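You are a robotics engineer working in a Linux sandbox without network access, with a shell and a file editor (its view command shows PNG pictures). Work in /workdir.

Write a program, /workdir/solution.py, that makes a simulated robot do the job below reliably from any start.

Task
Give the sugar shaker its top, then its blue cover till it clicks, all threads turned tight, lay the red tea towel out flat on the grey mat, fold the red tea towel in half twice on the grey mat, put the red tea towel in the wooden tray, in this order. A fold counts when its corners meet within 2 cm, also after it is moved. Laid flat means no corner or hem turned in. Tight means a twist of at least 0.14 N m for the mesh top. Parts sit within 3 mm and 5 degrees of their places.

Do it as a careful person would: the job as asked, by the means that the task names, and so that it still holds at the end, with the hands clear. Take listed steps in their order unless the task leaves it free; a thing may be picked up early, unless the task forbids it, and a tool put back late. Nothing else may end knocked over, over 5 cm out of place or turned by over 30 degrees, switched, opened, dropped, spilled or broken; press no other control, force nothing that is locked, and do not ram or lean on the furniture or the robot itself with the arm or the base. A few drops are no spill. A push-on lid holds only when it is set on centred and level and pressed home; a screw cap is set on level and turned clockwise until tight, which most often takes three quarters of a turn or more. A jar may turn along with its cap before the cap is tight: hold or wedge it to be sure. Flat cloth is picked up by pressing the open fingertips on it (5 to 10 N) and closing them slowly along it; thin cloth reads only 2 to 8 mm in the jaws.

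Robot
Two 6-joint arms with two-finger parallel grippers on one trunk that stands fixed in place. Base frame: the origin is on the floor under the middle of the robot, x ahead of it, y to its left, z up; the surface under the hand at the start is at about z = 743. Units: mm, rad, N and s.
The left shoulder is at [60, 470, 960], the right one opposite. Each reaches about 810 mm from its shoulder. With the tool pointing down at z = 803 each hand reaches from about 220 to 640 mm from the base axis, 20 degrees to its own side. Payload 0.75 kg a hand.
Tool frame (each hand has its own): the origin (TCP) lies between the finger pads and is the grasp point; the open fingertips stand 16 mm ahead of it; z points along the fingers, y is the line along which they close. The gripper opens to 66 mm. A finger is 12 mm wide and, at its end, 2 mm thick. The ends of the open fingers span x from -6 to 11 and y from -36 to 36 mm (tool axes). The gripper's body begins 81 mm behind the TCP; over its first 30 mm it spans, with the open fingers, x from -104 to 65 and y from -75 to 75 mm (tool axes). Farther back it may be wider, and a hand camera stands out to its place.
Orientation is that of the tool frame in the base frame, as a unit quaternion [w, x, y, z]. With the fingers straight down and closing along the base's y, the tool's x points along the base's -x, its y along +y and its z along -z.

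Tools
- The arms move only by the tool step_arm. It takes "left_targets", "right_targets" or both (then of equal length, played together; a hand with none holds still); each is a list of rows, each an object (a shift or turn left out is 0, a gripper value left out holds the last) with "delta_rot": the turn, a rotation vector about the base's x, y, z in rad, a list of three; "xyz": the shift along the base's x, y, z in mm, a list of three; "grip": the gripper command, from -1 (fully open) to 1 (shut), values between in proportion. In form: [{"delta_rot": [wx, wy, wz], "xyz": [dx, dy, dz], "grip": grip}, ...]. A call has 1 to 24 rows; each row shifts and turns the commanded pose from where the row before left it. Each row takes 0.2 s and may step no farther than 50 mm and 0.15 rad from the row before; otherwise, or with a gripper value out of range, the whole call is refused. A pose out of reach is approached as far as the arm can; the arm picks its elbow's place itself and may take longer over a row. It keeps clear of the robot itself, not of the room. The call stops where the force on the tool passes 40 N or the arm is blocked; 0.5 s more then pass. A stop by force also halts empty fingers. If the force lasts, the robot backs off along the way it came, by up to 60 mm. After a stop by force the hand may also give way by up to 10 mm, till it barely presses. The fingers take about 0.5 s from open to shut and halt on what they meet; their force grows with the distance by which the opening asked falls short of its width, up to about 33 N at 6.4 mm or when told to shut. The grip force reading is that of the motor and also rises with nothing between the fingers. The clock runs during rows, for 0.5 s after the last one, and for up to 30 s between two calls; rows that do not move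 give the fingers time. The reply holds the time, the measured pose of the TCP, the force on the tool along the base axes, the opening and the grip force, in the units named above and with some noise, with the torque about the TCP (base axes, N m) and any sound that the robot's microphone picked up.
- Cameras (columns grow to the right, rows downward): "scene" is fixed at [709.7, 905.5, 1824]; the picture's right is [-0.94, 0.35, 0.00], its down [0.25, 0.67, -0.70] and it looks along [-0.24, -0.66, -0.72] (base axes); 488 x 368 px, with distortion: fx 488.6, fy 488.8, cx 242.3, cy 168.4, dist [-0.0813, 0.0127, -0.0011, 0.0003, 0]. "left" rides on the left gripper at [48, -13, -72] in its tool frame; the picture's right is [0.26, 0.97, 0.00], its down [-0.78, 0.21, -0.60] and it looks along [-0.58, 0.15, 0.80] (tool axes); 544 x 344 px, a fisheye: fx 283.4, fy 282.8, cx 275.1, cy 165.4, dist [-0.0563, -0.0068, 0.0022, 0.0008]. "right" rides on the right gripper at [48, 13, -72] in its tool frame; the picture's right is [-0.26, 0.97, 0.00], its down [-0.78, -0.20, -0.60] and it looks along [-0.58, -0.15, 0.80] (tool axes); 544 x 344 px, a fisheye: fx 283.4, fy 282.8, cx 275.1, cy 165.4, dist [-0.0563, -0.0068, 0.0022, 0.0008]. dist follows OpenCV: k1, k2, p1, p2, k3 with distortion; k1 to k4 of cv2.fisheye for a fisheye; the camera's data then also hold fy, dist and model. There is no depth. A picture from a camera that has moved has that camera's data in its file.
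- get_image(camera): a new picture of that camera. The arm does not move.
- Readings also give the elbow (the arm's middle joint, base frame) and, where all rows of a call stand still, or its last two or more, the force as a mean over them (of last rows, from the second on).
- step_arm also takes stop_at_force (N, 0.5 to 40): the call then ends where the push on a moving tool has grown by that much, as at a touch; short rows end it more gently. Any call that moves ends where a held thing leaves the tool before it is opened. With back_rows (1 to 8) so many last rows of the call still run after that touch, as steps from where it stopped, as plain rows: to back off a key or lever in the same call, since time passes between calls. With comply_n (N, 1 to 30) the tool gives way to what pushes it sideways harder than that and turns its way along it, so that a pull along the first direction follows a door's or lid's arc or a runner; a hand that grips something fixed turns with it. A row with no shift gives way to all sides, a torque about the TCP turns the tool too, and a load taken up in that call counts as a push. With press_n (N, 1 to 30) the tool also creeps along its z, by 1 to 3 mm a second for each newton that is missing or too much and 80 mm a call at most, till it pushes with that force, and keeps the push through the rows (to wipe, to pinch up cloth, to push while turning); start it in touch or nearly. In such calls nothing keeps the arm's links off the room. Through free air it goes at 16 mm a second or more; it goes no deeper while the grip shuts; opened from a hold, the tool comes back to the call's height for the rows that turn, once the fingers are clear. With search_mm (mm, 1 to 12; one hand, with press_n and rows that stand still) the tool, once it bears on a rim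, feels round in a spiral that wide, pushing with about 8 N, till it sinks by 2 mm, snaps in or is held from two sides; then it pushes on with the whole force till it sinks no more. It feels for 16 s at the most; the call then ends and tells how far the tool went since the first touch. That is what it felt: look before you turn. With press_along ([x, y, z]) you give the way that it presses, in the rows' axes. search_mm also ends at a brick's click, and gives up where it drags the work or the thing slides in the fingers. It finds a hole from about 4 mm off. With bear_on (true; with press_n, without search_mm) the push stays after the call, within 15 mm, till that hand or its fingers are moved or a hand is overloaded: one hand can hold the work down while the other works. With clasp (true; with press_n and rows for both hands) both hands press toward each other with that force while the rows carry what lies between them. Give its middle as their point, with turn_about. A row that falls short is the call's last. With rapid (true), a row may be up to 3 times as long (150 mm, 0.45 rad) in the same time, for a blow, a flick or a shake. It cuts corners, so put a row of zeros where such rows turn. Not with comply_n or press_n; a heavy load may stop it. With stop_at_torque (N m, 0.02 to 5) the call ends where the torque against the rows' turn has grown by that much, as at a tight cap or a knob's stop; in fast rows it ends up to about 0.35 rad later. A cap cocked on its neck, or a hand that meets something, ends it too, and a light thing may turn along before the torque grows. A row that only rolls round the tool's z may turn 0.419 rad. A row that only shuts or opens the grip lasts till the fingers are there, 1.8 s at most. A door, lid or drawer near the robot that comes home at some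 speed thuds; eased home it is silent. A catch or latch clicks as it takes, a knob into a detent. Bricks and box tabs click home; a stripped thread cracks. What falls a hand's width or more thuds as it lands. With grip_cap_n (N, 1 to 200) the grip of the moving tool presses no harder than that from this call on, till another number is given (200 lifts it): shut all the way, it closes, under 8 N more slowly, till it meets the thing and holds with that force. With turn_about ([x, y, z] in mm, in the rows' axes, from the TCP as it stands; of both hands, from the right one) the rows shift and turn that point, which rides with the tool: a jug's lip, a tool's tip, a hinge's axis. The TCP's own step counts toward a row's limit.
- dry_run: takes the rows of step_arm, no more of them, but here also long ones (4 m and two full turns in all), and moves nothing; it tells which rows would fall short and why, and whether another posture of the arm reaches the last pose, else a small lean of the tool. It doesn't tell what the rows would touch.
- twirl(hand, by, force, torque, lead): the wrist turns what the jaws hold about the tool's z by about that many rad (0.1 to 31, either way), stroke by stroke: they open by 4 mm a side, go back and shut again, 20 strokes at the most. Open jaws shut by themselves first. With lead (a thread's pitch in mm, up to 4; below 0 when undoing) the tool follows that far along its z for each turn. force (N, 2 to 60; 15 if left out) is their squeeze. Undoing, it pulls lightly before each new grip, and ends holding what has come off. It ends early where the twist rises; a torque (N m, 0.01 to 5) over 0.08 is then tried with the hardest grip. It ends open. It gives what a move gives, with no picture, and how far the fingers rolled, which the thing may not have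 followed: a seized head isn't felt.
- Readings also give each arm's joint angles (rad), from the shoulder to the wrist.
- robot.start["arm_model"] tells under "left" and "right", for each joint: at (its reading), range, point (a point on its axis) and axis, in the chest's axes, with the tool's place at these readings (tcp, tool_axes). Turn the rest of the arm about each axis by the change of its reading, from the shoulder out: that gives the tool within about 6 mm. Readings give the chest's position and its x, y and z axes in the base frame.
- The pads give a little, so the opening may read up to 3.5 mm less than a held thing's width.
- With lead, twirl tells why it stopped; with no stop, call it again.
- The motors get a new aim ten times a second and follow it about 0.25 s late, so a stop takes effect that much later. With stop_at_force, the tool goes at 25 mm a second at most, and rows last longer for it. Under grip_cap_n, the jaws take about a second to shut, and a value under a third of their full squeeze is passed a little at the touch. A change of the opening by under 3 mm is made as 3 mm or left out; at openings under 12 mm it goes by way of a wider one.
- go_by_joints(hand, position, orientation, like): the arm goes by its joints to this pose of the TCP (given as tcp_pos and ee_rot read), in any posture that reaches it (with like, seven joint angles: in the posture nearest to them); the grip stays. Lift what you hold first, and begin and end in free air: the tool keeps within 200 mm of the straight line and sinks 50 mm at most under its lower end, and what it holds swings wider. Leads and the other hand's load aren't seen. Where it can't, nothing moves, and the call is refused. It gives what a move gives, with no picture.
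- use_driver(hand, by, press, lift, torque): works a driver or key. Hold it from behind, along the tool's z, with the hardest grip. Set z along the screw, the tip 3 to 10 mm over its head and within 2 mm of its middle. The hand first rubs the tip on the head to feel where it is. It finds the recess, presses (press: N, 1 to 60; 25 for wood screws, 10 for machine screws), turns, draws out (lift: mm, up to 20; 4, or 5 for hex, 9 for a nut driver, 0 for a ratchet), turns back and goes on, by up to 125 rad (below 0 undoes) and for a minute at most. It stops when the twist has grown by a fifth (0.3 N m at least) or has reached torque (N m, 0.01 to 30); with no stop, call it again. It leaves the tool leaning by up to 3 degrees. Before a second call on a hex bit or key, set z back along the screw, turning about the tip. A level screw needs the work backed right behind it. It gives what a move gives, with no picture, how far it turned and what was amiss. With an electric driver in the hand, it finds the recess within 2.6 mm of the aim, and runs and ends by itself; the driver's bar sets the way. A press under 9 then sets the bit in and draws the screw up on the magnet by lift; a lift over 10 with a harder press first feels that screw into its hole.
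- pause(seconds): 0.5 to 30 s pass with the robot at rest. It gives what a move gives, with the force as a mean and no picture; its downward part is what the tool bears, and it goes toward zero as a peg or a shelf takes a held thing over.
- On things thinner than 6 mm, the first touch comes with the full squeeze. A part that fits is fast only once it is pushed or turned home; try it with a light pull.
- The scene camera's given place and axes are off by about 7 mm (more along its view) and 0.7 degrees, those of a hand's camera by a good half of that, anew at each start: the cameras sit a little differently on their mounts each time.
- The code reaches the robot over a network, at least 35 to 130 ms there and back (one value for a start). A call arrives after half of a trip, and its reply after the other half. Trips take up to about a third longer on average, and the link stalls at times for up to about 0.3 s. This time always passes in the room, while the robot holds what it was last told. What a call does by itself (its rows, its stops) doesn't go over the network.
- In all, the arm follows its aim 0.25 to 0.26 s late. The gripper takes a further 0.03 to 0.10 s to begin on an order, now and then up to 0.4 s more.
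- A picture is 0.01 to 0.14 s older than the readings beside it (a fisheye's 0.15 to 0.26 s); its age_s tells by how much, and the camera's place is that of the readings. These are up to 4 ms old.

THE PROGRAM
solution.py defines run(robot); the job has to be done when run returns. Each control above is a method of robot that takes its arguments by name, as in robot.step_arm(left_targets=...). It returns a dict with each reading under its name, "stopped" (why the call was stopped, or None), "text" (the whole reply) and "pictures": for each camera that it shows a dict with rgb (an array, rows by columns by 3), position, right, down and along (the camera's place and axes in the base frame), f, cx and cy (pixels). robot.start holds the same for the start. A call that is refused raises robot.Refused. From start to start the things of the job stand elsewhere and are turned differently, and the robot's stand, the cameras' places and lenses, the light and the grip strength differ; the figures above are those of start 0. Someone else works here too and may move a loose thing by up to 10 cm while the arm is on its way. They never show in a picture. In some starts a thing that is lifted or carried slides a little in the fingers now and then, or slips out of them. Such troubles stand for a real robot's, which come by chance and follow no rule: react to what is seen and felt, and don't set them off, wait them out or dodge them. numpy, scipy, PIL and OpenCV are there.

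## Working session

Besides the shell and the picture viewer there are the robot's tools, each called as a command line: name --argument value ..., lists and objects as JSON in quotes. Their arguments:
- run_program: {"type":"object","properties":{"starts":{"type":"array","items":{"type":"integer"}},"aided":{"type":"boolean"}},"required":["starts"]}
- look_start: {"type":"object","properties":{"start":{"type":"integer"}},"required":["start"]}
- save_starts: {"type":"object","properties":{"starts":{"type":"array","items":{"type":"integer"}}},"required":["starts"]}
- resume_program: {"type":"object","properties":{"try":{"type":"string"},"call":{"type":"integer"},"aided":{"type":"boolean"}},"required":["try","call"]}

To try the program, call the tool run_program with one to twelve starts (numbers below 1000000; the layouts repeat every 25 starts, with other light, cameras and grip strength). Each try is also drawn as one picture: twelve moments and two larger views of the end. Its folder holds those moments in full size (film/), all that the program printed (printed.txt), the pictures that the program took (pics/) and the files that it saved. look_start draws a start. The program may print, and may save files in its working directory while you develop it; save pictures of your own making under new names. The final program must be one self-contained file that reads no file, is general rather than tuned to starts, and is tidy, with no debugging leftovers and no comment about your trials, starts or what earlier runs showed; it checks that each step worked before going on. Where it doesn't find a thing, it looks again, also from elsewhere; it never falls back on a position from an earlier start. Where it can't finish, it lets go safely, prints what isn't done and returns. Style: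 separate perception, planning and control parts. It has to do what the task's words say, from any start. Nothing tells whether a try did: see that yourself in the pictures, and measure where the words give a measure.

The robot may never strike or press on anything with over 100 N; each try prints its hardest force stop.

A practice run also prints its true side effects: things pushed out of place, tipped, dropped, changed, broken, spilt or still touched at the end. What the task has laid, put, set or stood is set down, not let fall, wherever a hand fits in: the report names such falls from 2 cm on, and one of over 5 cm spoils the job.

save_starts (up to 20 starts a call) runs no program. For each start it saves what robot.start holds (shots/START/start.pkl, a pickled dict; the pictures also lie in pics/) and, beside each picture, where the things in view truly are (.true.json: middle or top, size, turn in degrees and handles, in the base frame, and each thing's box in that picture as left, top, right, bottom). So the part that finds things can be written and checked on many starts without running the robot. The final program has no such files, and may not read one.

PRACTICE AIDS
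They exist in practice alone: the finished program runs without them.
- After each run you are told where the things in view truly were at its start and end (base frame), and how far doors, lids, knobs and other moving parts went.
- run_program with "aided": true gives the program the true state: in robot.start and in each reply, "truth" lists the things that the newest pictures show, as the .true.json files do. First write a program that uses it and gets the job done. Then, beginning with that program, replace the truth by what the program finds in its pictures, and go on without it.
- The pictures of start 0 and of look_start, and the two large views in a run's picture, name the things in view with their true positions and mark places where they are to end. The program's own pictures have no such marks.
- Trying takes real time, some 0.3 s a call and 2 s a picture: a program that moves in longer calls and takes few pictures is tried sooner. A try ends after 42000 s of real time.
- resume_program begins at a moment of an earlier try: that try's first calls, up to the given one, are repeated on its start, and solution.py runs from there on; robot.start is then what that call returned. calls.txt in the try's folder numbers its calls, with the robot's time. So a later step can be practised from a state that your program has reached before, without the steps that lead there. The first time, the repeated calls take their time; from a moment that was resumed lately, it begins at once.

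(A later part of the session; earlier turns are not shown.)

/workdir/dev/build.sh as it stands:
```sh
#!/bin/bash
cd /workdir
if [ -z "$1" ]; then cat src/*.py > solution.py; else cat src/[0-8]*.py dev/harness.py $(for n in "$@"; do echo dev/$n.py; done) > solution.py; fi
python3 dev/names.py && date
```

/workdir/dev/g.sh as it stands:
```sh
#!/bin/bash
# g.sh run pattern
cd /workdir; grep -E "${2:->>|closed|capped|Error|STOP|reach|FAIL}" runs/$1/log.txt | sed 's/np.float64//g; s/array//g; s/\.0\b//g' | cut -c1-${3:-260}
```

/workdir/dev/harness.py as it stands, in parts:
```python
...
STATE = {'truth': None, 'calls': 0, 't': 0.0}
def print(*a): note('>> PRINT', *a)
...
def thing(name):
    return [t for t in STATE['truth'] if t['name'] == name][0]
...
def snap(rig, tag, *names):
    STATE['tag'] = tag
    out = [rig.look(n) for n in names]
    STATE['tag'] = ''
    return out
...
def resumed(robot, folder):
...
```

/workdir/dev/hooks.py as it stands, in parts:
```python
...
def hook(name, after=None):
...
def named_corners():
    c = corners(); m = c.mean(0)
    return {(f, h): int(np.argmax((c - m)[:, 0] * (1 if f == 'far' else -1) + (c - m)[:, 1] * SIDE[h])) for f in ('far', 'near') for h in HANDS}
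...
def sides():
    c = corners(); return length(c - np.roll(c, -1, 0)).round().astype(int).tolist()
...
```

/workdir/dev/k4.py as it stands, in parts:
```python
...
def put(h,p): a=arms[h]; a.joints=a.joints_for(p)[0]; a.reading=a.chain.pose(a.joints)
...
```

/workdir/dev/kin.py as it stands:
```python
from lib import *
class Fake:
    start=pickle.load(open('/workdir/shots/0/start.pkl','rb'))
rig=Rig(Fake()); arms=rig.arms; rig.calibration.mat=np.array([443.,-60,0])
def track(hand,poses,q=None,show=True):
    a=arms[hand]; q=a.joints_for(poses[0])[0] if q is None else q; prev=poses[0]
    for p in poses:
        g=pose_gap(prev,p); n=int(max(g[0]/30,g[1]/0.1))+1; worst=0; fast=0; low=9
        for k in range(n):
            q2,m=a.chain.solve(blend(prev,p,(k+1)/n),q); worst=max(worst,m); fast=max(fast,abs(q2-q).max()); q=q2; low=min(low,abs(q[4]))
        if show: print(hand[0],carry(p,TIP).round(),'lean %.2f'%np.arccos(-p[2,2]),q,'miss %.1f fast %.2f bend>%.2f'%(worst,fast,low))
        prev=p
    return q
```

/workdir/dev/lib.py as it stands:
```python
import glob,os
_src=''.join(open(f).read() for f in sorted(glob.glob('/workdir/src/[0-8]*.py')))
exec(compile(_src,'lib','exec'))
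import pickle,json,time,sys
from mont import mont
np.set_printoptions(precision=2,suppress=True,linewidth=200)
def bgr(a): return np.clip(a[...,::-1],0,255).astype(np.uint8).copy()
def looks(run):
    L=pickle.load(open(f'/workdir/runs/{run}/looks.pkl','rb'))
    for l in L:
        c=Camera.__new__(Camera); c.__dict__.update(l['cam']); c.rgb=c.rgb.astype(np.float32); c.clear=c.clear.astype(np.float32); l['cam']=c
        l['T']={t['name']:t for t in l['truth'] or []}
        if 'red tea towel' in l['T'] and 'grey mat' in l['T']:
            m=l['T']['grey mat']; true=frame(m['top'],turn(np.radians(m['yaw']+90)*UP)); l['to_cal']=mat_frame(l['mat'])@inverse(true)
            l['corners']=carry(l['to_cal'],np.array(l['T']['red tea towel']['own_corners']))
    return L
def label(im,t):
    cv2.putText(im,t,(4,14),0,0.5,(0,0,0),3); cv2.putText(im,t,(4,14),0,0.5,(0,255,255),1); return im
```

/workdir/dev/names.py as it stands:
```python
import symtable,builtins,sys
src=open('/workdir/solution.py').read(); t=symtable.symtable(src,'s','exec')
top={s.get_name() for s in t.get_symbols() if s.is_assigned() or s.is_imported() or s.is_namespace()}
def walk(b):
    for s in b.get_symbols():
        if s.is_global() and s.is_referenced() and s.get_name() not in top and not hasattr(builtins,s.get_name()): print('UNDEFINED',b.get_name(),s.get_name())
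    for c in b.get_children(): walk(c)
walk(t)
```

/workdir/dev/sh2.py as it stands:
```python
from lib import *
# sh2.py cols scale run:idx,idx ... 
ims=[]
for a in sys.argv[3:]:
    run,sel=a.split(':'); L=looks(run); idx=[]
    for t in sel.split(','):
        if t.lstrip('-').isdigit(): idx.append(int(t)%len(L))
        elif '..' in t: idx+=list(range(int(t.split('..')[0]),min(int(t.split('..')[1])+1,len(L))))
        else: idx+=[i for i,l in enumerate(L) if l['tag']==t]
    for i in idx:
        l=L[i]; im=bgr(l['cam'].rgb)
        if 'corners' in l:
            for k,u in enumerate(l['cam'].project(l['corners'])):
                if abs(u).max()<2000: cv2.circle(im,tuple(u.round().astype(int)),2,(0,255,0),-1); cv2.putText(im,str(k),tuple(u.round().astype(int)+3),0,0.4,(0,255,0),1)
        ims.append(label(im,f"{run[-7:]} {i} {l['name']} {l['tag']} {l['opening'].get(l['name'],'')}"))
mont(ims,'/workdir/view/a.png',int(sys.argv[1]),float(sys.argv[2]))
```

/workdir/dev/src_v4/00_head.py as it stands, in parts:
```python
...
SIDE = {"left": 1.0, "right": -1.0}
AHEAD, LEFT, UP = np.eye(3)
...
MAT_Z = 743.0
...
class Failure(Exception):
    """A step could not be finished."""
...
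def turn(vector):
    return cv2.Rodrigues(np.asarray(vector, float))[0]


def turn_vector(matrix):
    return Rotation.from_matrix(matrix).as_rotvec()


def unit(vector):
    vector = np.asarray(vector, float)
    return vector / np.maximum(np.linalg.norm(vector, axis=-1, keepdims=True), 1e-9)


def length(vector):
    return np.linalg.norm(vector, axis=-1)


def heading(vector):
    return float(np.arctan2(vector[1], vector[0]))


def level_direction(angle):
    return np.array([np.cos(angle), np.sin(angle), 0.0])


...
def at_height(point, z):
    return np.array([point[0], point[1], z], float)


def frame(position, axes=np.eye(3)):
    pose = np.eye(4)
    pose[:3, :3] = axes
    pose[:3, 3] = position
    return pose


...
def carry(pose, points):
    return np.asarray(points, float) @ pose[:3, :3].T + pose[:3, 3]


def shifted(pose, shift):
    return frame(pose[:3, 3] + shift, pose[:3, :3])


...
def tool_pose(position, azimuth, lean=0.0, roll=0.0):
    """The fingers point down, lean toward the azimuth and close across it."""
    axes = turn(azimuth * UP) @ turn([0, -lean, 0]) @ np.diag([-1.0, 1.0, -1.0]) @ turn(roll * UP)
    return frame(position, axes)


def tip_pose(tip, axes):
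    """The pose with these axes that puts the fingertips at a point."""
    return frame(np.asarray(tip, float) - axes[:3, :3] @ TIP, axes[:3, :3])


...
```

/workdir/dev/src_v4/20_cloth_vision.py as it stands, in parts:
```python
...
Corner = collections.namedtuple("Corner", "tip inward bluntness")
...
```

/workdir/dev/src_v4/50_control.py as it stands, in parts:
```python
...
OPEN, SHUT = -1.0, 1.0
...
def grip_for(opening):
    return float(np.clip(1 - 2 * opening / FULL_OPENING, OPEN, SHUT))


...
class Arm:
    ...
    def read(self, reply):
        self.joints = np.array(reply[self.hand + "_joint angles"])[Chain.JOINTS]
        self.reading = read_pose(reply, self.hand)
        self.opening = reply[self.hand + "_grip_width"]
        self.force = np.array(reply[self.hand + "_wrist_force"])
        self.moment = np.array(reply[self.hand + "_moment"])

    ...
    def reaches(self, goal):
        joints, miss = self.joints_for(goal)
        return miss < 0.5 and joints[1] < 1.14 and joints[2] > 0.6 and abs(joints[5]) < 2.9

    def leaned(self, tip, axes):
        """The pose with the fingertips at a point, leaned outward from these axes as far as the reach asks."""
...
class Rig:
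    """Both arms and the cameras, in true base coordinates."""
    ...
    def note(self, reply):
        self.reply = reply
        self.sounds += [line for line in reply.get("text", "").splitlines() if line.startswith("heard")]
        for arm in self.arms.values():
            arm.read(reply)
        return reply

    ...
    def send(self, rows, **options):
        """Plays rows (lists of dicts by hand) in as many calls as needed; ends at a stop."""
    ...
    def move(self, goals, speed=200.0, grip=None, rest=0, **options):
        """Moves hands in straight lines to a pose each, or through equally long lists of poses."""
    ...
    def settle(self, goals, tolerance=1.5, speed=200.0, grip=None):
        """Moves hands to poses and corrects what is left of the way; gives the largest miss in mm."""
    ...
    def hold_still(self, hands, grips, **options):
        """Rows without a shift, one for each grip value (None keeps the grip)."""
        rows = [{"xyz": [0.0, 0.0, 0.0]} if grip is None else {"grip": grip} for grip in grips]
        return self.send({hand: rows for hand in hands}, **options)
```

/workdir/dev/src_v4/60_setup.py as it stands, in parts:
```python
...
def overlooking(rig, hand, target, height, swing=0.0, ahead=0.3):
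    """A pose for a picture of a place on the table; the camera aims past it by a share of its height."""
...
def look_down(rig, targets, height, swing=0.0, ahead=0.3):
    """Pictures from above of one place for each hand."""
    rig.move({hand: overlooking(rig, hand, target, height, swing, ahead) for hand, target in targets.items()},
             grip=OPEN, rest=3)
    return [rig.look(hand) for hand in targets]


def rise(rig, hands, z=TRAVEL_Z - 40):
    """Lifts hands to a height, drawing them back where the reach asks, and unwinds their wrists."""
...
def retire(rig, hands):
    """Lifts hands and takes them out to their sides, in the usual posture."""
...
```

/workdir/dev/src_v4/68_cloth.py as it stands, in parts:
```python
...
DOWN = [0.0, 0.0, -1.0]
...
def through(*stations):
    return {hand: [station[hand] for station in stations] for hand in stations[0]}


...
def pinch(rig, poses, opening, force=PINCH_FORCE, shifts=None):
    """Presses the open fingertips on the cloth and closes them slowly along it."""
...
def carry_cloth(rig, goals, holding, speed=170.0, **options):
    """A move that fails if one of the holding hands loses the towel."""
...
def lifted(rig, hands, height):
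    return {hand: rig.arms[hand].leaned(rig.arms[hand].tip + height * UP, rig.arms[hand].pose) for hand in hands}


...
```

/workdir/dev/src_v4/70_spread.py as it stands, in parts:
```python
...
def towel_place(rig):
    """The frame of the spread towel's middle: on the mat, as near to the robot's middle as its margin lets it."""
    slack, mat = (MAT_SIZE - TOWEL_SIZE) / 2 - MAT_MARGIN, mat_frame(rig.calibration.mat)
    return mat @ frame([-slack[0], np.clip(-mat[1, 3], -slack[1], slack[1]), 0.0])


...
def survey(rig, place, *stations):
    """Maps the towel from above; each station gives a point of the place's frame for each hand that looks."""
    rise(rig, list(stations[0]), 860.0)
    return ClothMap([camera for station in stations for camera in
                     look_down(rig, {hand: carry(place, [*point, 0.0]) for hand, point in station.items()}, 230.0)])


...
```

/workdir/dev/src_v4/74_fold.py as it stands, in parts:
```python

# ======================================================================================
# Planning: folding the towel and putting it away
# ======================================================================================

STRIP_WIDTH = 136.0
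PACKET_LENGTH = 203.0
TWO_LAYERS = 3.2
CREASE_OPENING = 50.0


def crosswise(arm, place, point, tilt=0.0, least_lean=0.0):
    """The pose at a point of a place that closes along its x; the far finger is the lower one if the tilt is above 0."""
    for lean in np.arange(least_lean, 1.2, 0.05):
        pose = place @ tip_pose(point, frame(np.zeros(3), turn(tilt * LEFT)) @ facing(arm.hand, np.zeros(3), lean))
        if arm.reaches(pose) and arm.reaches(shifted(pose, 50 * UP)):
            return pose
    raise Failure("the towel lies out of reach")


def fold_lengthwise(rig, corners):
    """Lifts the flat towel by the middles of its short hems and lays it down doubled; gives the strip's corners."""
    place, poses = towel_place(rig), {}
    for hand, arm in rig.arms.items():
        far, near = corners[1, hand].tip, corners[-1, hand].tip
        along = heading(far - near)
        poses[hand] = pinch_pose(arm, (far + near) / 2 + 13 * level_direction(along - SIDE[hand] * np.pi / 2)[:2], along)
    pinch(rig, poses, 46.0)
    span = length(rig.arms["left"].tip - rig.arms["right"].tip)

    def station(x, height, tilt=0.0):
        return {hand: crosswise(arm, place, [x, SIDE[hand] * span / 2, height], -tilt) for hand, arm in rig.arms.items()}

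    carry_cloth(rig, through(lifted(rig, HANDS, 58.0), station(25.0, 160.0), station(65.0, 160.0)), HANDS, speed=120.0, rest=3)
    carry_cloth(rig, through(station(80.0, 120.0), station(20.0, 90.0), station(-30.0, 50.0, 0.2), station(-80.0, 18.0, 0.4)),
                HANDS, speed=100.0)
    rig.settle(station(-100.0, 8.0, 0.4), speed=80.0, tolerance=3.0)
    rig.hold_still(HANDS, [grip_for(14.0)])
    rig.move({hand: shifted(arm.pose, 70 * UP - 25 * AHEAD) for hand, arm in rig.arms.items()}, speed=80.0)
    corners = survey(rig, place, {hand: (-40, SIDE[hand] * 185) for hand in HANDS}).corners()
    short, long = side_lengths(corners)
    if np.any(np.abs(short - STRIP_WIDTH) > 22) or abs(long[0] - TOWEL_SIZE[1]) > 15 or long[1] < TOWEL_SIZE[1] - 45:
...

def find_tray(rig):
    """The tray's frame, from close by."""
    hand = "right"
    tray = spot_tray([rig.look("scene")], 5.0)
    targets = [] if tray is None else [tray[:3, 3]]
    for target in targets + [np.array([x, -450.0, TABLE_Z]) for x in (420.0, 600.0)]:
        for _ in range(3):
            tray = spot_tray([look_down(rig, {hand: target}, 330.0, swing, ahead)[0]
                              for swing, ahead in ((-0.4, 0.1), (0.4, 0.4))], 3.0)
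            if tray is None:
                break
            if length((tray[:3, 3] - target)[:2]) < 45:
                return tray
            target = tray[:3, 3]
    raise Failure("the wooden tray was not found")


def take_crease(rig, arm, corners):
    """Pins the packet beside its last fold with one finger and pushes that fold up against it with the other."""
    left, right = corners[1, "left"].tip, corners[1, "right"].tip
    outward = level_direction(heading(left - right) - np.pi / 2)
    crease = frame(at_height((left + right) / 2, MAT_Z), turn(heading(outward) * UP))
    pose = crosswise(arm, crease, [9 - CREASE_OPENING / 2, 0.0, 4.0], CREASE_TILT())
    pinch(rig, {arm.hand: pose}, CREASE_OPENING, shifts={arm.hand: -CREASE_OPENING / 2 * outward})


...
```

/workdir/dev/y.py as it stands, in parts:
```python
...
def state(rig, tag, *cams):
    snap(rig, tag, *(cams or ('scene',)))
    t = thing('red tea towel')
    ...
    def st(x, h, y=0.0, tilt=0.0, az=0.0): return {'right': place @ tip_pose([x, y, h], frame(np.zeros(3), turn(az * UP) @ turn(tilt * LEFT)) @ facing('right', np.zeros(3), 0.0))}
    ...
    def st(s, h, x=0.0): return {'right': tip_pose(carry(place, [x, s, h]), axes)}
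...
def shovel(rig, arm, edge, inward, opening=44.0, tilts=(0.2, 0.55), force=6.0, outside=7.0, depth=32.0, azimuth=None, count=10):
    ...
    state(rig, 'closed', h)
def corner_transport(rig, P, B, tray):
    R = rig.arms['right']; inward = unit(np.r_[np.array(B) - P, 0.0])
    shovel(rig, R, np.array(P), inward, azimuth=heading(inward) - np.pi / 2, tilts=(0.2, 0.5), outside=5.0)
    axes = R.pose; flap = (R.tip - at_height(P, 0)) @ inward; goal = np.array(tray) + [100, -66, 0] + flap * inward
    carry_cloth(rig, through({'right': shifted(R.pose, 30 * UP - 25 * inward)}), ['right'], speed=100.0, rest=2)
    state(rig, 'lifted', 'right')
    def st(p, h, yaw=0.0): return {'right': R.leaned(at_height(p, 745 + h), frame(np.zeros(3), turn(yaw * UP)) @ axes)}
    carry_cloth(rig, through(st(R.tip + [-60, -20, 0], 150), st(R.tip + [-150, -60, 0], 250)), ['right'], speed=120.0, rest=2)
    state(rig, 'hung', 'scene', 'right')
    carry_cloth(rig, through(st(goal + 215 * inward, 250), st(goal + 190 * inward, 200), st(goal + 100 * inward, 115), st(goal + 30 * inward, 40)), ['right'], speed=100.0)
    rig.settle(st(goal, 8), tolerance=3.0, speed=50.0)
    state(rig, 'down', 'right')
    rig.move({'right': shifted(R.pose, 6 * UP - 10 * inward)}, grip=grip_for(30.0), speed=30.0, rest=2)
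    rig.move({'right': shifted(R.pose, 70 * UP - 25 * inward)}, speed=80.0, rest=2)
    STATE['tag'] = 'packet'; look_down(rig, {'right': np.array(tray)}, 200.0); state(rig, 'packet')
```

resume_program --try "040_start8" --call 163 --aided true

```text
start 8: the program ran to its end; ended at 312 s after 28 calls; force stops 0; side effects: none; picture: runs/050_start8/film.png
truly, at the start (base frame, mm): shaker can middle [701.0, -293.0, 781.0], turned -64.0 degrees; mesh top middle [611.0, -383.0, 750.0], turned -90.0 degrees; blue cover middle [599.0, 270.0, 746.0], turned -71.0 degrees; red tea towel middle [428.0, 341.0, 762.0], its own corners [[390.0, 316.0, 742.0], [424.0, 228.0, 741.0], [496.0, 242.0, 770.0], [512.0, 443.0, 741.0]], 26% lying open; grey mat top [443.0, -60.0, 743.0], turned -90.0 degrees; linen tray top [403.0, -449.0, 745.0], turned -90.0 degrees; tea towel middle [68.0, 948.0, 913.0], its own corners [[-46.0, 781.0, 911.0], [-41.0, 783.0, 913.0], [-42.0, 790.0, 914.0], [-42.0, 794.0, 916.0]], 26% lying open; wooden tray middle [403.0, -449.0, 752.0], turned -90.0 degrees
truly, at the end (base frame, mm): shaker can middle [701.0, -293.0, 781.0], turned -64.0 degrees; mesh top middle [611.0, -383.0, 750.0], turned -90.0 degrees; blue cover middle [599.0, 270.0, 746.0], turned -71.0 degrees; red tea towel middle [403.0, -460.0, 755.0], its own corners [[342.0, -385.0, 747.0], [349.0, -383.0, 746.0], [299.0, -390.0, 746.0], [332.0, -384.0, 746.0]], 23% lying open; grey mat top [443.0, -60.0, 743.0], turned -90.0 degrees; linen tray top [404.0, -450.0, 745.0], turned -90.0 degrees; wooden tray middle [404.0, -450.0, 752.0], turned -90.0 degrees
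```

```bash
cd /workdir; dev/g.sh 050_start8 '>>|Error|STOP' 220; cd dev && python3 sh2.py 3 0.8 050_start8:1..9
```

```text
[2 278s] >> start [[294, -133, 744], [299, -129, 744], [291, -129, 749], [291, -135, 745]] [6, 9, 7, 4] top 760 open 0.26 {}
[8 285s] >> ready [[294, -133, 744], [299, -129, 744], [291, -129, 749], [291, -135, 745]] [6, 9, 7, 4] top 760 open 0.26 {}
[11 289s] >> half [[295, -134, 744], [300, -129, 744], [294, -130, 749], [292, -135, 745]] [7, 8, 7, 3] top 760 open 0.26 {'r': (18.7, [492, -239, 747])}
[15 293s] >> closed [[298, -133, 744], [304, -129, 744], [298, -130, 749], [296, -135, 745]] [7, 8, 7, 3] top 764 open 0.25 {'r': (4.2, [483, -235, 745])}
[17 295s] >> lifted [[324, -131, 744], [330, -127, 744], [324, -128, 749], [322, -133, 745]] [7, 8, 7, 3] top 792 open 0.25 {'r': (4.2, [499, -244, 778])}
[20 298s] >> hung [[387, -276, 777], [395, -276, 777], [380, -271, 785], [382, -274, 778]] [8, 18, 8, 5] top 1010 open 0.09 {'r': (4.2, [352, -304, 996])}
[23 306s] >> down [[338, -382, 747], [345, -379, 746], [295, -387, 746], [328, -380, 746]] [8, 51, 34, 10] top 775 open 0.22 {'r': (4.2, [477, -499, 752])}
[28 312s] >> packet [[339, -383, 747], [346, -381, 746], [296, -388, 746], [329, -382, 746]] [7, 50, 34, 10] top 775 open 0.23 {}
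```

View /workdir/view/a.png

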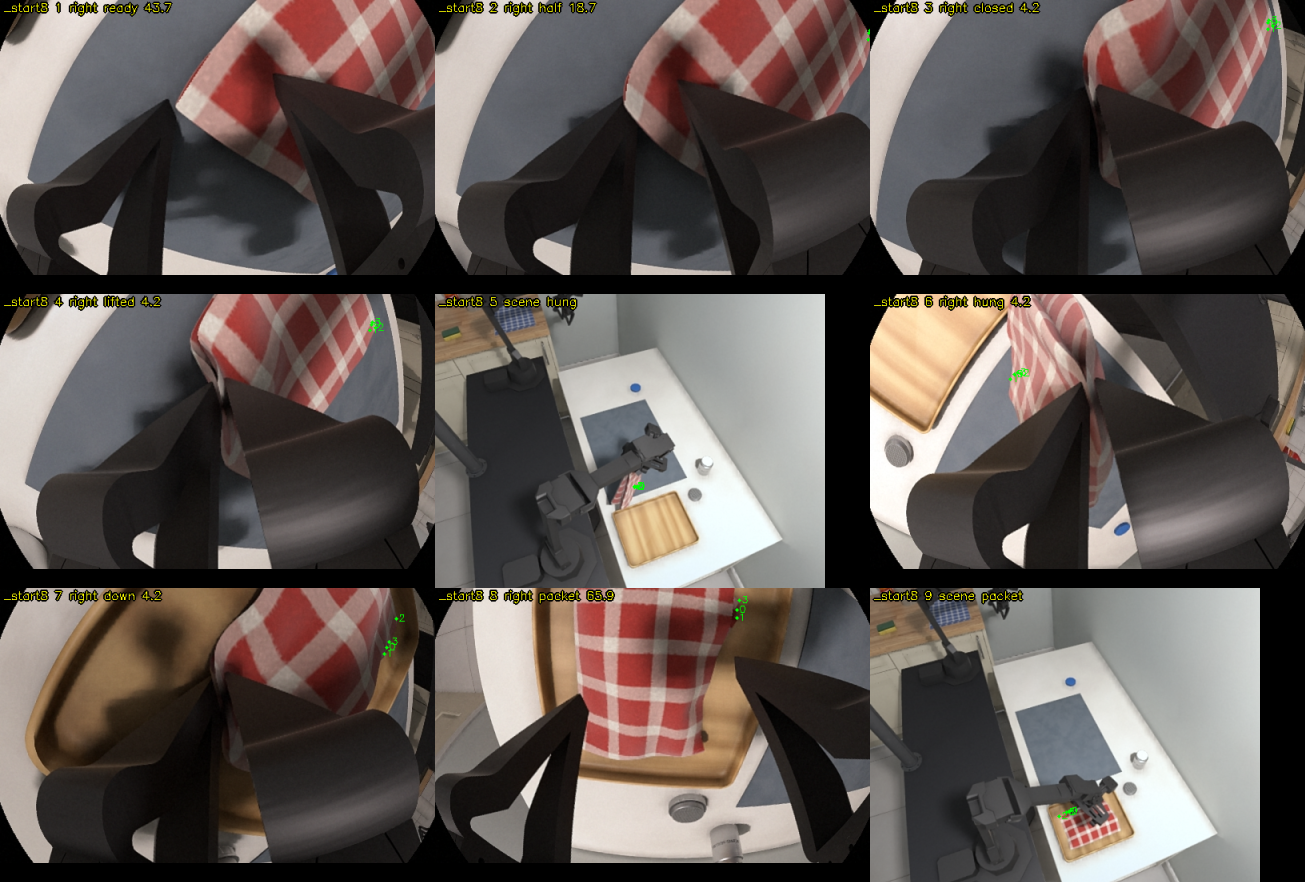

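```bash
cd /workdir && python3 - <<'EOF'
s=open('/workdir/dev/y.py').read()
s=s.replace("""def corner_transport(rig, P, B, tray):
    R = rig.arms['right']; inward = unit(np.r_[np.array(B) - P, 0.0])
    shovel(rig, R, np.array(P), inward, azimuth=heading(inward) - np.pi / 2, tilts=(0.2, 0.5), outside=5.0)
    axes = R.pose; flap = (R.tip - at_height(P, 0)) @ inward; goal = np.array(tray) + [100, -66, 0] + flap * inward""",
"""def corner_transport(rig, P, B, tray, side=-1):
    R = rig.arms['right']; inward = unit(np.r_[np.array(B) - P, 0.0]); grip = turn(-0.2 * UP) @ inward
    shovel(rig, R, np.array(P), grip, azimuth=heading(grip) + side * np.pi / 2, tilts=(0.2, 0.5), outside=8.0, depth=34.0)
    axes = R.pose; flap = (R.tip - at_height(P, 0)) @ inward; goal = np.array(tray) + (flap - 121) * inward""")
s=s.replace("st(R.tip + [-60, -20, 0], 150), st(R.tip + [-150, -60, 0], 250))","st(R.tip + 60 * inward, 150), st(R.tip + 150 * inward, 255))")
open('/workdir/dev/y.py','w').write(s)
EOF
cat > dev/y1.py <<'EOF'
def experiment(robot):
    rig = resumed(robot, '040_start8'); state(rig, 'start', 'right')
    corner_transport(rig, [293., -130.], [509., -246.], [400., -447., 745.], 1)
EOF
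dev/build.sh hooks y y1
```

```text
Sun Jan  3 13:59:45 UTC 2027
```

resume_program --try "040_start8" --call 163 --aided true

```text
start 8: the program ran to its end; ended at 320 s after 30 calls; force stops 0; side effects: none; picture: runs/051_start8/film.png
truly, at the start (base frame, mm): shaker can middle [701.0, -293.0, 781.0], turned -64.0 degrees; mesh top middle [611.0, -383.0, 750.0], turned -90.0 degrees; blue cover middle [599.0, 270.0, 746.0], turned -71.0 degrees; red tea towel middle [428.0, 341.0, 762.0], its own corners [[390.0, 316.0, 742.0], [424.0, 228.0, 741.0], [496.0, 242.0, 770.0], [512.0, 443.0, 741.0]], 26% lying open; grey mat top [443.0, -60.0, 743.0], turned -90.0 degrees; linen tray top [403.0, -449.0, 745.0], turned -90.0 degrees; tea towel middle [68.0, 948.0, 913.0], its own corners [[-46.0, 781.0, 911.0], [-41.0, 783.0, 913.0], [-42.0, 790.0, 914.0], [-42.0, 794.0, 916.0]], 26% lying open; wooden tray middle [403.0, -449.0, 752.0], turned -90.0 degrees
truly, at the end (base frame, mm): shaker can middle [701.0, -293.0, 781.0], turned -64.0 degrees; mesh top middle [611.0, -383.0, 750.0], turned -90.0 degrees; blue cover middle [599.0, 270.0, 746.0], turned -71.0 degrees; red tea towel middle [430.0, -397.0, 755.0], its own corners [[498.0, -243.0, 744.0], [504.0, -249.0, 744.0], [309.0, -391.0, 760.0], [314.0, -409.0, 746.0]], 36% lying open; grey mat top [443.0, -60.0, 743.0], turned -90.0 degrees; linen tray top [402.0, -449.0, 745.0], turned -90.0 degrees; wooden tray middle [402.0, -449.0, 752.0], turned -90.0 degrees
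```

```bash
cd /workdir; dev/g.sh 051_start8 '>>|Error|STOP' 220; cd dev && python3 sh2.py 3 0.8 051_start8:1..9
```

```text
[2 278s] >> start [[294, -133, 744], [299, -129, 744], [291, -129, 749], [291, -135, 745]] [6, 9, 7, 4] top 760 open 0.26 {}
[9 286s] >> ready [[294, -133, 744], [299, -129, 744], [291, -129, 749], [291, -135, 745]] [6, 9, 7, 4] top 760 open 0.26 {}
[12 289s] >> half [[304, -142, 744], [308, -137, 744], [304, -138, 752], [301, -144, 745]] [6, 9, 10, 4] top 759 open 0.26 {'r': (18.5, [311, -145, 747])}
[16 298s] >> closed [[318, -154, 744], [314, -140, 744], [318, -144, 763], [316, -157, 747]] [15, 20, 21, 5] top 764 open 0.25 {'r': (3.1, [320, -152, 747])}
[18 300s] >> lifted [[295, -142, 744], [303, -137, 744], [296, -132, 798], [294, -146, 782]] [9, 55, 21, 38] top 798 open 0.27 {'r': (2.9, [298, -141, 781])}
[21 303s] >> hung [[295, -142, 744], [303, -137, 744], [428, -201, 1016], [426, -215, 999]] [9, 306, 22, 296] top 1016 open 0.21 {'r': (2.9, [430, -209, 999])}
[25 313s] >> down [[495, -240, 744], [501, -247, 744], [319, -396, 770], [317, -410, 753]] [9, 237, 22, 246] top 786 open 0.36 {'r': (3.1, [323, -405, 753])}
[30 320s] >> packet [[495, -241, 744], [501, -247, 744], [306, -389, 760], [311, -407, 746]] [8, 242, 23, 248] top 783 open 0.36 {}
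```

View /workdir/view/a.png

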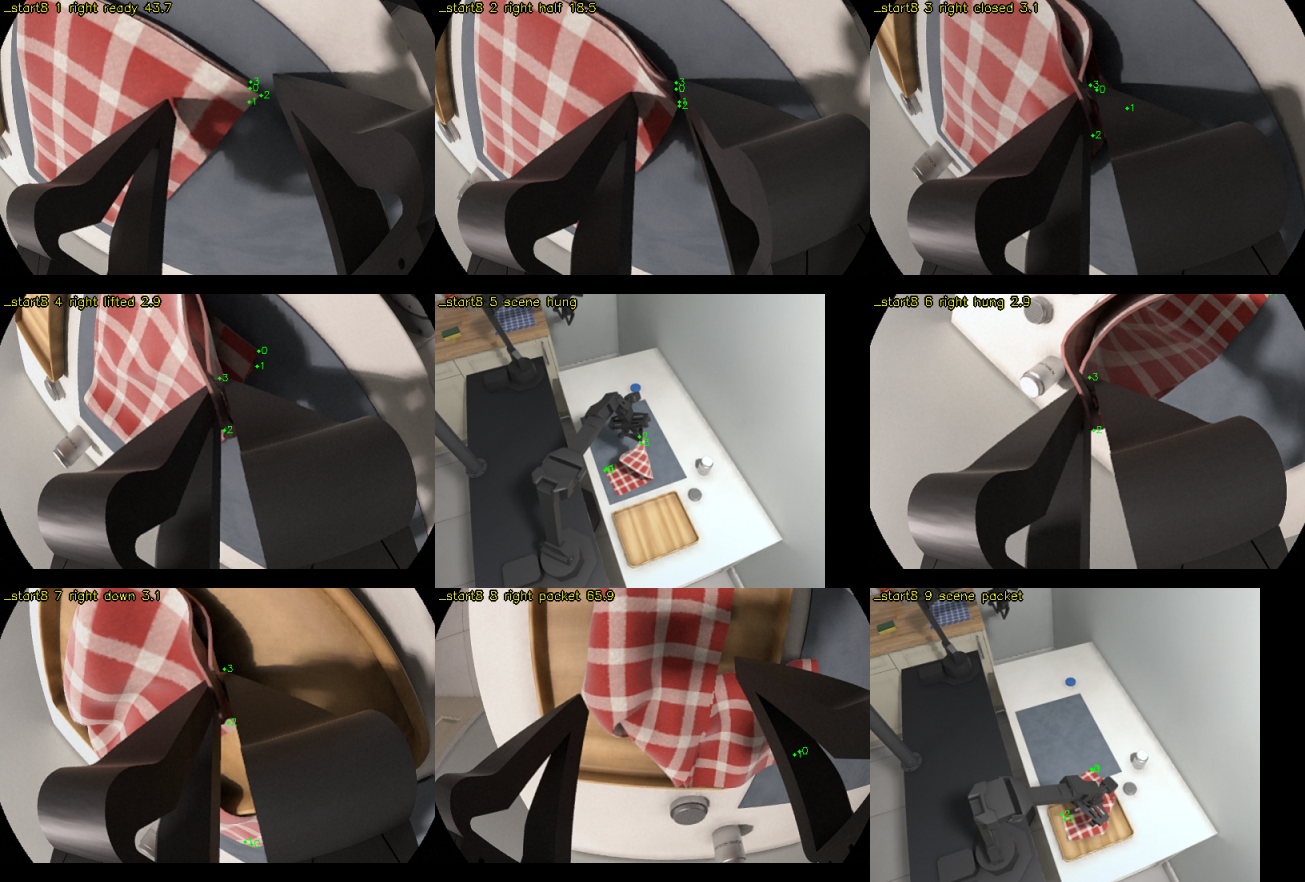

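```bash
cd /workdir && cat >> dev/y.py <<'EOF'
def comb_transport(rig, P, B, tray):
    R = rig.arms['right']; inward = unit(np.r_[np.array(B) - P, 0.0])
    shovel(rig, R, np.array(P), inward, azimuth=heading(inward) - np.pi / 2, tilts=(0.2, 0.5), outside=5.0)
    axes = R.pose; flap = (R.tip - at_height(P, 0)) @ inward; back = level_direction(np.radians(141)); goal = np.array(tray) + (flap - 121) * back
    yaw = heading(back) - heading(inward)
    def st(p, h, yaw=0.0): return {'right': R.leaned(at_height(p, 745 + h), frame(np.zeros(3), turn(yaw * UP)) @ axes)}
    carry_cloth(rig, through(st(R.tip - 10 * inward, 40), st(R.tip + 40 * inward, 150), st(R.tip + 120 * inward, 245)), ['right'], speed=120.0, rest=2)
    state(rig, 'hung', 'right')
    carry_cloth(rig, through(st(goal + 310 * back, 245, yaw), st(goal + 310 * back, 170, yaw)), ['right'], speed=100.0, rest=2)
    state(rig, 'before', 'scene', 'right')
    carry_cloth(rig, through(st(goal + 240 * back, 150, yaw), st(goal + 150 * back, 110, yaw)), ['right'], speed=100.0, rest=2)
    state(rig, 'rim', 'right')
    carry_cloth(rig, through(st(goal + 40 * back, 40, yaw)), ['right'], speed=100.0)
    rig.settle(st(goal, 8, yaw), tolerance=3.0, speed=50.0)
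    state(rig, 'down', 'right')
    rig.move({'right': shifted(R.pose, 6 * UP - 10 * back)}, grip=grip_for(30.0), speed=30.0, rest=2)
    rig.move({'right': shifted(R.pose, 70 * UP - 25 * back)}, speed=80.0, rest=2)
    STATE['tag'] = 'packet'; look_down(rig, {'right': np.array(tray) - [40, 0, 0]}, 200.0); state(rig, 'packet')
EOF
cat > dev/y1.py <<'EOF'
def experiment(robot):
    rig = resumed(robot, '040_start8'); state(rig, 'start', 'right')
    comb_transport(rig, [509., -246.], [294., -129.], [400., -447., 745.])
EOF
dev/build.sh hooks y y1
```

```text
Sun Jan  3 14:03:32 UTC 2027
```

resume_program --try "040_start8" --call 163 --aided true

```text
start 8: the program ran to its end; ended at 316 s after 31 calls; force stops 0; side effects: none; picture: runs/052_start8/film.png
truly, at the start (base frame, mm): shaker can middle [701.0, -293.0, 781.0], turned -64.0 degrees; mesh top middle [611.0, -383.0, 750.0], turned -90.0 degrees; blue cover middle [599.0, 270.0, 746.0], turned -71.0 degrees; red tea towel middle [428.0, 341.0, 762.0], its own corners [[390.0, 316.0, 742.0], [424.0, 228.0, 741.0], [496.0, 242.0, 770.0], [512.0, 443.0, 741.0]], 26% lying open; grey mat top [443.0, -60.0, 743.0], turned -90.0 degrees; linen tray top [403.0, -449.0, 745.0], turned -90.0 degrees; tea towel middle [68.0, 948.0, 913.0], its own corners [[-46.0, 781.0, 911.0], [-41.0, 783.0, 913.0], [-42.0, 790.0, 914.0], [-42.0, 794.0, 916.0]], 26% lying open; wooden tray middle [403.0, -449.0, 752.0], turned -90.0 degrees
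truly, at the end (base frame, mm): shaker can middle [701.0, -293.0, 781.0], turned -64.0 degrees; mesh top middle [611.0, -383.0, 750.0], turned -90.0 degrees; blue cover middle [599.0, 270.0, 746.0], turned -71.0 degrees; red tea towel middle [408.0, -426.0, 749.0], its own corners [[333.0, -344.0, 769.0], [337.0, -345.0, 765.0], [348.0, -330.0, 781.0], [331.0, -345.0, 772.0]], 27% lying open; grey mat top [443.0, -60.0, 743.0], turned -90.0 degrees; linen tray top [403.0, -449.0, 745.0], turned -90.0 degrees; wooden tray middle [403.0, -449.0, 752.0], turned -90.0 degrees
```

```bash
cd /workdir; dev/g.sh 052_start8 '>>|Error|STOP' 220; cd dev && python3 sh2.py 3 0.8 052_start8:4..9
```

```text
[2 278s] >> start [[294, -133, 744], [299, -129, 744], [291, -129, 749], [291, -135, 745]] [6, 9, 7, 4] top 760 open 0.26 {}
[9 287s] >> ready [[294, -133, 744], [299, -129, 744], [291, -129, 749], [291, -135, 745]] [6, 9, 7, 4] top 760 open 0.26 {}
[12 290s] >> half [[294, -133, 744], [299, -129, 744], [292, -129, 749], [291, -135, 745]] [6, 9, 7, 4] top 760 open 0.26 {'r': (18.5, [489, -239, 746])}
[16 294s] >> closed [[296, -134, 744], [301, -129, 744], [296, -130, 749], [294, -136, 745]] [7, 7, 7, 3] top 766 open 0.25 {'r': (4.6, [480, -234, 745])}
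[18 298s] >> hung [[377, -128, 770], [384, -134, 770], [372, -112, 776], [374, -132, 770]] [9, 26, 21, 5] top 1005 open 0.09 {'r': (4.4, [372, -175, 991])}
[21 302s] >> before [[216, -252, 704], [253, -263, 752], [215, -230, 710], [213, -255, 705]] [62, 66, 26, 4] top 934 open 0.1 {'r': (4.4, [229, -309, 921])}
[23 305s] >> rim [[245, -257, 741], [271, -294, 746], [263, -242, 744], [242, -258, 741]] [45, 53, 27, 3] top 866 open 0.21 {'r': (4.4, [352, -410, 853])}
[26 309s] >> down [[329, -342, 769], [334, -343, 765], [345, -328, 781], [328, -343, 772]] [6, 25, 24, 3] top 781 open 0.27 {'r': (4.4, [470, -504, 752])}
[31 316s] >> packet [[330, -342, 769], [334, -343, 765], [345, -328, 781], [328, -343, 772]] [6, 25, 24, 4] top 781 open 0.27 {}
```

View /workdir/view/a.png

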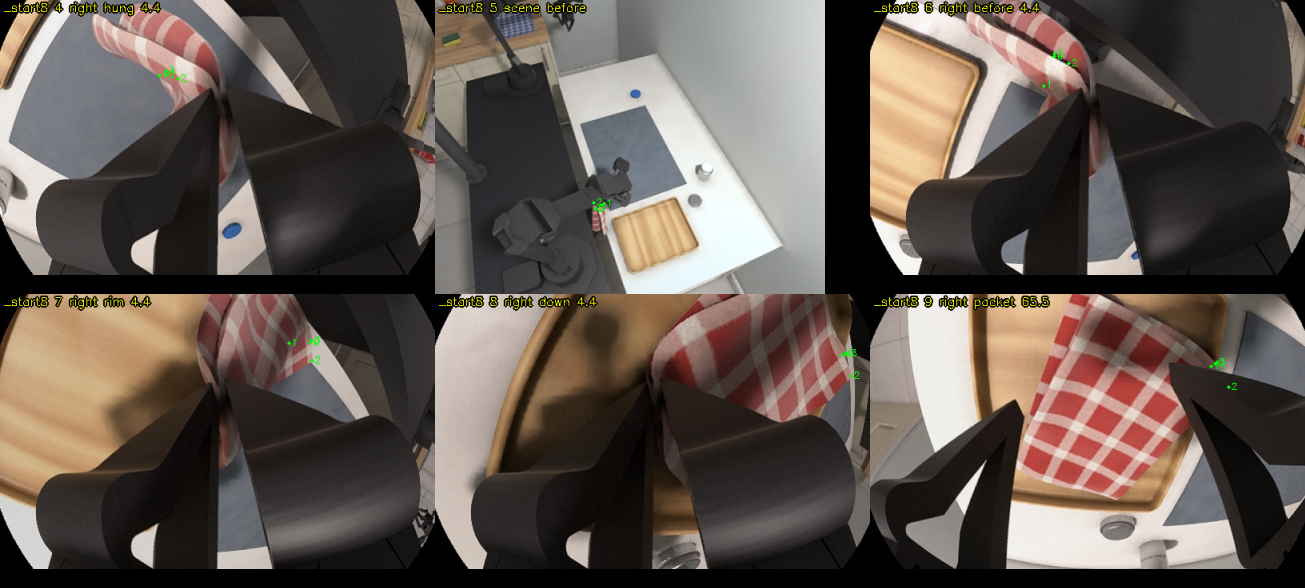

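```bash
cd /workdir && mkdir -p dev/src_v5 && cp src/*.py dev/src_v5/ && python3 - <<'EOF'
old=open('/workdir/src/74_fold.py').read()
tray=old[old.index('def find_tray'):old.index('def take_crease')]
new='''

# ======================================================================================
# Planning: folding the towel and putting it away
# ======================================================================================

PACKET_SIZE = np.array([136.0, 203.0])
HEM_INSET = 13.0
CREASE_DEPTH = 22.0
SWING_LEAN = 0.3
FOUR_LAYERS = 3.7


def gripping(arm, tip, azimuth, tilt=0.0, least_lean=0.0):
    """The pose that closes across the azimuth, tilted to its left, and leaned toward it as far as the reach asks."""
    for lean in np.arange(least_lean, 1.2, 0.05):
        pose = tip_pose(tip, turn(tilt * level_direction(azimuth)) @ tool_pose(np.zeros(3), azimuth, lean)[:3, :3])
        if arm.reaches(pose) and arm.reaches(shifted(pose, 20 * UP)):
            return pose
    raise Failure("the towel lies out of reach")


def release_crease(rig, hand, outward):
    arm = rig.arms[hand]
    rig.hold_still([hand], [grip_for(arm.opening + 12)])
    rig.move({hand: arm.leaned(arm.tip + 70 * UP + 25 * outward, arm.pose)}, speed=80.0)


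def fold_lengthwise(rig, corners):
    """Lifts the flat towel by the middles of its short hems and lays it down doubled; the hands keep hold."""
    place, poses = towel_place(rig), {}
    leans = {"left": 0.0, "right": SWING_LEAN}
    for hand, arm in rig.arms.items():
        far, near = corners[1, hand].tip, corners[-1, hand].tip
        azimuth = heading(far - near) - np.pi / 2
        middle = at_height((far + near) / 2, MAT_Z + 2) + SIDE[hand] * HEM_INSET * level_direction(azimuth)
        poses[hand] = gripping(arm, middle, azimuth, 0.0, leans[hand])
    rig.move({"right": [shifted(tool_pose(poses["right"][:3, 3], azimuth), 120 * UP) for azimuth in (0.0, -np.pi / 2)]})
    pinch(rig, poses, 46.0)
    span = length(rig.arms["left"].tip - rig.arms["right"].tip)
    shift = min(rig.calibration.mat[1] - 25, -110.0) - place[1, 3]

    def station(x, height, tilt=0.0):
        floors = {"left": 0.0, "right": 50.0 * (place[1, 3] + shift < rig.calibration.mat[1] - 60)}
        return {hand: gripping(arm, carry(place, [x, shift + SIDE[hand] * span / 2, max(height, floors[hand])]),
                               heading(-place[:3, 1]), tilt, leans[hand]) for hand, arm in rig.arms.items()}

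    carry_cloth(rig, through(lifted(rig, HANDS, 58.0), station(25.0, 160.0), station(65.0, 160.0)), HANDS, speed=120.0, rest=3)
    carry_cloth(rig, through(station(80.0, 120.0), station(20.0, 90.0), station(-30.0, 50.0, 0.2), station(-80.0, 18.0, 0.4)),
                HANDS, speed=100.0)
    rig.settle(station(-100.0, 8.0, 0.4), speed=80.0, tolerance=3.0)


def fold_across(rig):
    """Swings the right end of the crease round the crease's middle onto its left end; gives the packet's frame."""
    arm = rig.arms["right"]
    start, goal = (at_height(rig.arms[hand].tip, MAT_Z) for hand in ("right", "left"))
    pivot = frame((start + goal) / 2, turn((heading(goal - start) - np.pi / 2) * UP))
    pivot = shifted(pivot, -CREASE_DEPTH * pivot[:3, 0])
    radius = length(goal - start) / 2
    release_crease(rig, "left", -pivot[:3, 0])
    retire(rig, ["left"])

    def station(angle, height):
        azimuth = heading(pivot[:3, 0]) + np.radians(angle)
        side = np.clip(-(angle + 40) / 45, -1, 1)
        tip = (pivot[:3, 3] + np.sqrt((radius - 3) ** 2 - height ** 2) * level_direction(azimuth)
               + side * CREASE_DEPTH * level_direction(azimuth + np.pi / 2) + height * UP)
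        return {arm.hand: gripping(arm, tip, azimuth, -0.4 * np.clip(angle / 60, 0, 1), SWING_LEAN)}

    for part in SWING():
        carry_cloth(rig, through(*[station(*point) for point in part]), [arm.hand], speed=110.0)
    rig.settle(station(90, 10.0), tolerance=2.0, speed=50.0)
    release_crease(rig, arm.hand, -pivot[:3, 0])
    return pivot @ frame([*PACKET_SIZE / 2, 0.0])


def packet_corners(rig, place):
    """The corners of the twice folded towel, which has to lie square."""
    corners = survey(rig, place, {"right": (0, -60)}, {"right": (0, 60)}).corners()
    return corners


'''+tray+'''def shovel_corner(rig, arm, tip, inward):
    """Pushes one finger under a folded corner and clamps all its layers on that finger."""
    hand, shares = arm.hand, np.linspace(0, 1, 11)
    openings, poses = 44.0 - 40.0 * shares, []
    for share, opening in zip(shares, openings):
        pose = gripping(arm, at_height(tip, MAT_Z + 1) + (37 * share - 5) * inward, heading(inward) - np.pi / 2, 0.2 + 0.3 * share ** 2)
        poses.append(shifted(pose, opening / 2 * pose[:3, 1]))
    rig.move({hand: shifted(poses[0], 50 * UP)}, grip=grip_for(openings[0]))
    rig.settle({hand: shifted(poses[0], 14 * UP)}, tolerance=2.0, speed=120.0)
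    rig.move({hand: poses[0]}, speed=60.0)
    rig.hold_still([hand], [None] * 3, press_n=6.0, press_along=DOWN)
    rows = [{"xyz": (after - before)[:3, 3].tolist(), "delta_rot": turn_vector(after[:3, :3] @ before[:3, :3].T).tolist(),
             "grip": grip_for(opening)} for before, after, opening in zip(poses, poses[1:], openings[1:])]
    rig.send({hand: rows + [{"xyz": [0.0, 0.0, 0.0], "grip": SHUT}] * 2}, press_n=6.0, press_along=DOWN)
    rig.hold_still([hand], [None, None])


def put_in_tray(rig, corners):
    """Takes the packet by its folded corner and draws it over the tray's rim."""
    arm, tray = rig.arms["right"], find_tray(rig)
    tip = corners[-1, "right"].tip
    inward = level_direction(heading(corners[1, "left"].tip - tip))
    shovel_corner(rig, arm, tip, inward)

    def station(x, y, height, course):
        return {arm.hand: gripping(arm, carry(tray, [x, y, height]), heading(tray[:3, 0]) + np.radians(course + 90), 0.5)}

    carry_cloth(rig, through({arm.hand: shifted(arm.pose, 40 * UP - 20 * LEFT)}, station(-95, 150, 70, -95), station(-85, 60, 70, -85)), [arm.hand], speed=110.0)
    carry_cloth(rig, through(station(-45, -10, 60, -70), station(15, -50, 45, -52), station(55, -62, 22, -42)), [arm.hand], speed=110.0)
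    rig.settle(station(72, -65, 8, -40), tolerance=3.0, speed=50.0)
    release_crease(rig, arm.hand, tray[:3, :3] @ level_direction(-0.7))
    return packet_corners(rig, tray @ frame(np.zeros(3), turn(np.pi / 2 * UP)))
'''
open('/workdir/src/74_fold.py','w').write(new)
EOF
cat > dev/w.py <<'EOF'
def state(rig, tag, *cams):
    snap(rig, tag, *(cams or ('scene',)))
    t = thing('red tea towel')
    note('>>', tag, cs(), sides(), 'top', t['top_z'], 'open', t['lies_open'], {h[0]: (a.opening, a.tip.astype(int).tolist()) for h, a in rig.arms.items() if a.opening < 30})
def SWING(): return (((-90, 60), (-88, 135)), ((-60, 140), (-25, 130)), ((10, 100), (40, 60)), ((65, 28), (80, 15)))
_carry = carry_cloth
def carry_cloth(rig, goals, holding, **k):
    who = sys._getframe(1).f_code.co_name
    _carry(rig, goals, holding, **k)
    if who in ('fold_across', 'put_in_tray'): state(rig, who, *WATCH)
WATCH = ('scene', 'right')
_release = release_crease
def release_crease(rig, hand, outward):
    state(rig, 'down', hand); _release(rig, hand, outward); state(rig, 'released', hand)
hook('shovel_corner', lambda r, rig, *a: state(rig, 'shovel', 'right'))
def true_corners():
    c = corners(); return {(e, h): Corner(c[named_corners()[('far' if e > 0 else 'near', h)]][:2], None, 0) for e in (1, -1) for h in HANDS}
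EOF
cat > dev/y1.py <<'EOF'
def experiment(robot):
    rig = resumed(robot, '041_start11'); state(rig, 'start')
    fold_lengthwise(rig, true_corners())
    c = packet_corners(rig, fold_across(rig)); state(rig, 'packet')
    put_in_tray(rig, c); state(rig, 'tray')
EOF
cat > dev/k14.py <<'EOF'
from k4 import *
lib.slide_fingers=lambda *a,**k:None
Rig.roll=lambda *a,**k:None
Rig.settle=lambda s,g,**k:s.move(g)
lib.SWING=lambda:(((-90, 60), (-88, 135)), ((-60, 140), (-25, 130)), ((10, 100), (40, 60)), ((65, 28), (80, 15)))
lib.survey=lambda rig,place,*st:(rise(rig,['right'],860.),[rig.move({h:overlooking(rig,h,carry(place,[*p,0]),230.) for h,p in s.items()}) for s in st],types.SimpleNamespace(corners=lambda:0))[2]
for mat,tr in (([443,-60,0],[-44,-420]),([443,40,0],[-20,-370]),([493,-110,0],[-20,-420])):
  for yaw in (-0.17,0.17):
    print(mat,yaw); rig.calibration.mat=np.array(mat,float); pl=towel_place(rig)
    for h in HANDS: put(h,overlooking(rig,h,carry(pl,[-125,SIDE[h]*165,0]),230.)); arms[h].opening=3
    cs={(e,h):Corner(carry(pl,[e*140,SIDE[h]*205,0])[:2],None,0) for e in (1,-1) for h in HANDS}
    fold_lengthwise(rig,cs); pk=fold_across(rig); print('  lean',np.arccos(-arms['right'].pose[2,2]),pk[:3,3])
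    packet_corners(rig,pk)
    lib.find_tray=lambda rig:frame([mat[0]+tr[0],mat[1]+tr[1],745],turn(yaw*UP))
    put_in_tray(rig,{(e,h):Corner(carry(pk,[e*68,SIDE[h]*101,0])[:2],None,0) for e in (1,-1) for h in HANDS})
EOF
cd dev && python3 k14.py
```

```text
[443, -60, 0] -0.17Traceback (most recent call last):
  File "/workdir/dev/k14.py", line 12, in <module>
    fold_lengthwise(rig,cs); pk=fold_across(rig); print('  lean',np.arccos(-arms['right'].pose[2,2]),pk[:3,3])
    ~~~~~~~~~~~~~~~^^^^^^^^
  File "lib", line 1924, in fold_lengthwise
  File "lib", line 1920, in station
  File "lib", line 1895, in gripping
lib.Failure: the towel lies out of reach
```

```bash
cd /workdir/dev && cat >> k4.py <<'EOF'
_g=lib.gripping
def gr(arm,tip,az,*a):
    try: return _g(arm,tip,az,*a)
    except Failure: print('  UNREACH',arm.hand,np.round(tip),round(az,2),a); return tip_pose(tip,tool_pose(np.zeros(3),az))
lib.gripping=gr
EOF
python3 k14.py
```

```text
[443, -60, 0] -0.17
  UNREACH right [ 340. -302.  761.] -1.57 (0.4, 0.3)
  UNREACH right [ 320. -302.  751.] -1.57 (0.4, 0.3)
  lean 0.49510944607539753 [366.   -8.5 743. ]
[443, -60, 0] 0.17
  UNREACH right [ 340. -302.  761.] -1.57 (0.4, 0.3)
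  UNREACH right [ 320. -302.  751.] -1.57 (0.4, 0.3)
  lean 0.49510944607539753 [366.   -8.5 743. ]
[443, 40, 0] -0.17
  UNREACH right [ 340. -302.  793.] -1.57 (0.4, 0.3)
  UNREACH right [ 320. -302.  793.] -1.57 (0.4, 0.3)
  lean 0.4951094461209944 [366.   -8.5 743. ]
[443, 40, 0] 0.17
  UNREACH right [ 340. -302.  793.] -1.57 (0.4, 0.3)
  UNREACH right [ 320. -302.  793.] -1.57 (0.4, 0.3)
  lean 0.4951094461209944 [366.   -8.5 743. ]
[493, -110, 0] -0.17
  UNREACH right [ 390. -327.  761.] -1.57 (0.4, 0.3)
  UNREACH right [ 370. -327.  751.] -1.57 (0.4, 0.3)
  lean 0.495112277609145 [416.  -33.5 743. ]
[493, -110, 0] 0.17
  UNREACH right [ 390. -327.  761.] -1.57 (0.4, 0.3)
  UNREACH right [ 370. -327.  751.] -1.57 (0.4, 0.3)
  lean 0.495112277609145 [416.  -33.5 743. ]
```

```bash
cd /workdir && python3 - <<'EOF'
s=open('src/74_fold.py').read()
s=s.replace("heading(-place[:3, 1]), tilt, leans[hand])","heading(-place[:3, 1]), tilt * (hand == \"left\"), leans[hand])")
open('src/74_fold.py','w').write(s)
EOF
(cd dev && python3 k14.py); dev/build.sh hooks w y1
```

```text
[443, -60, 0] -0.17
  lean 0.49510944608292445 [366.   -8.5 743. ]
[443, -60, 0] 0.17
  lean 0.49510944608292445 [366.   -8.5 743. ]
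[443, 40, 0] -0.17
  lean 0.49510944610658386 [366.   -8.5 743. ]
[443, 40, 0] 0.17
  lean 0.49510944610658386 [366.   -8.5 743. ]
[493, -110, 0] -0.17
  lean 0.49511227761233784 [416.  -33.5 743. ]
[493, -110, 0] 0.17
  lean 0.49511227761233784 [416.  -33.5 743. ]
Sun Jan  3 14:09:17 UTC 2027
```

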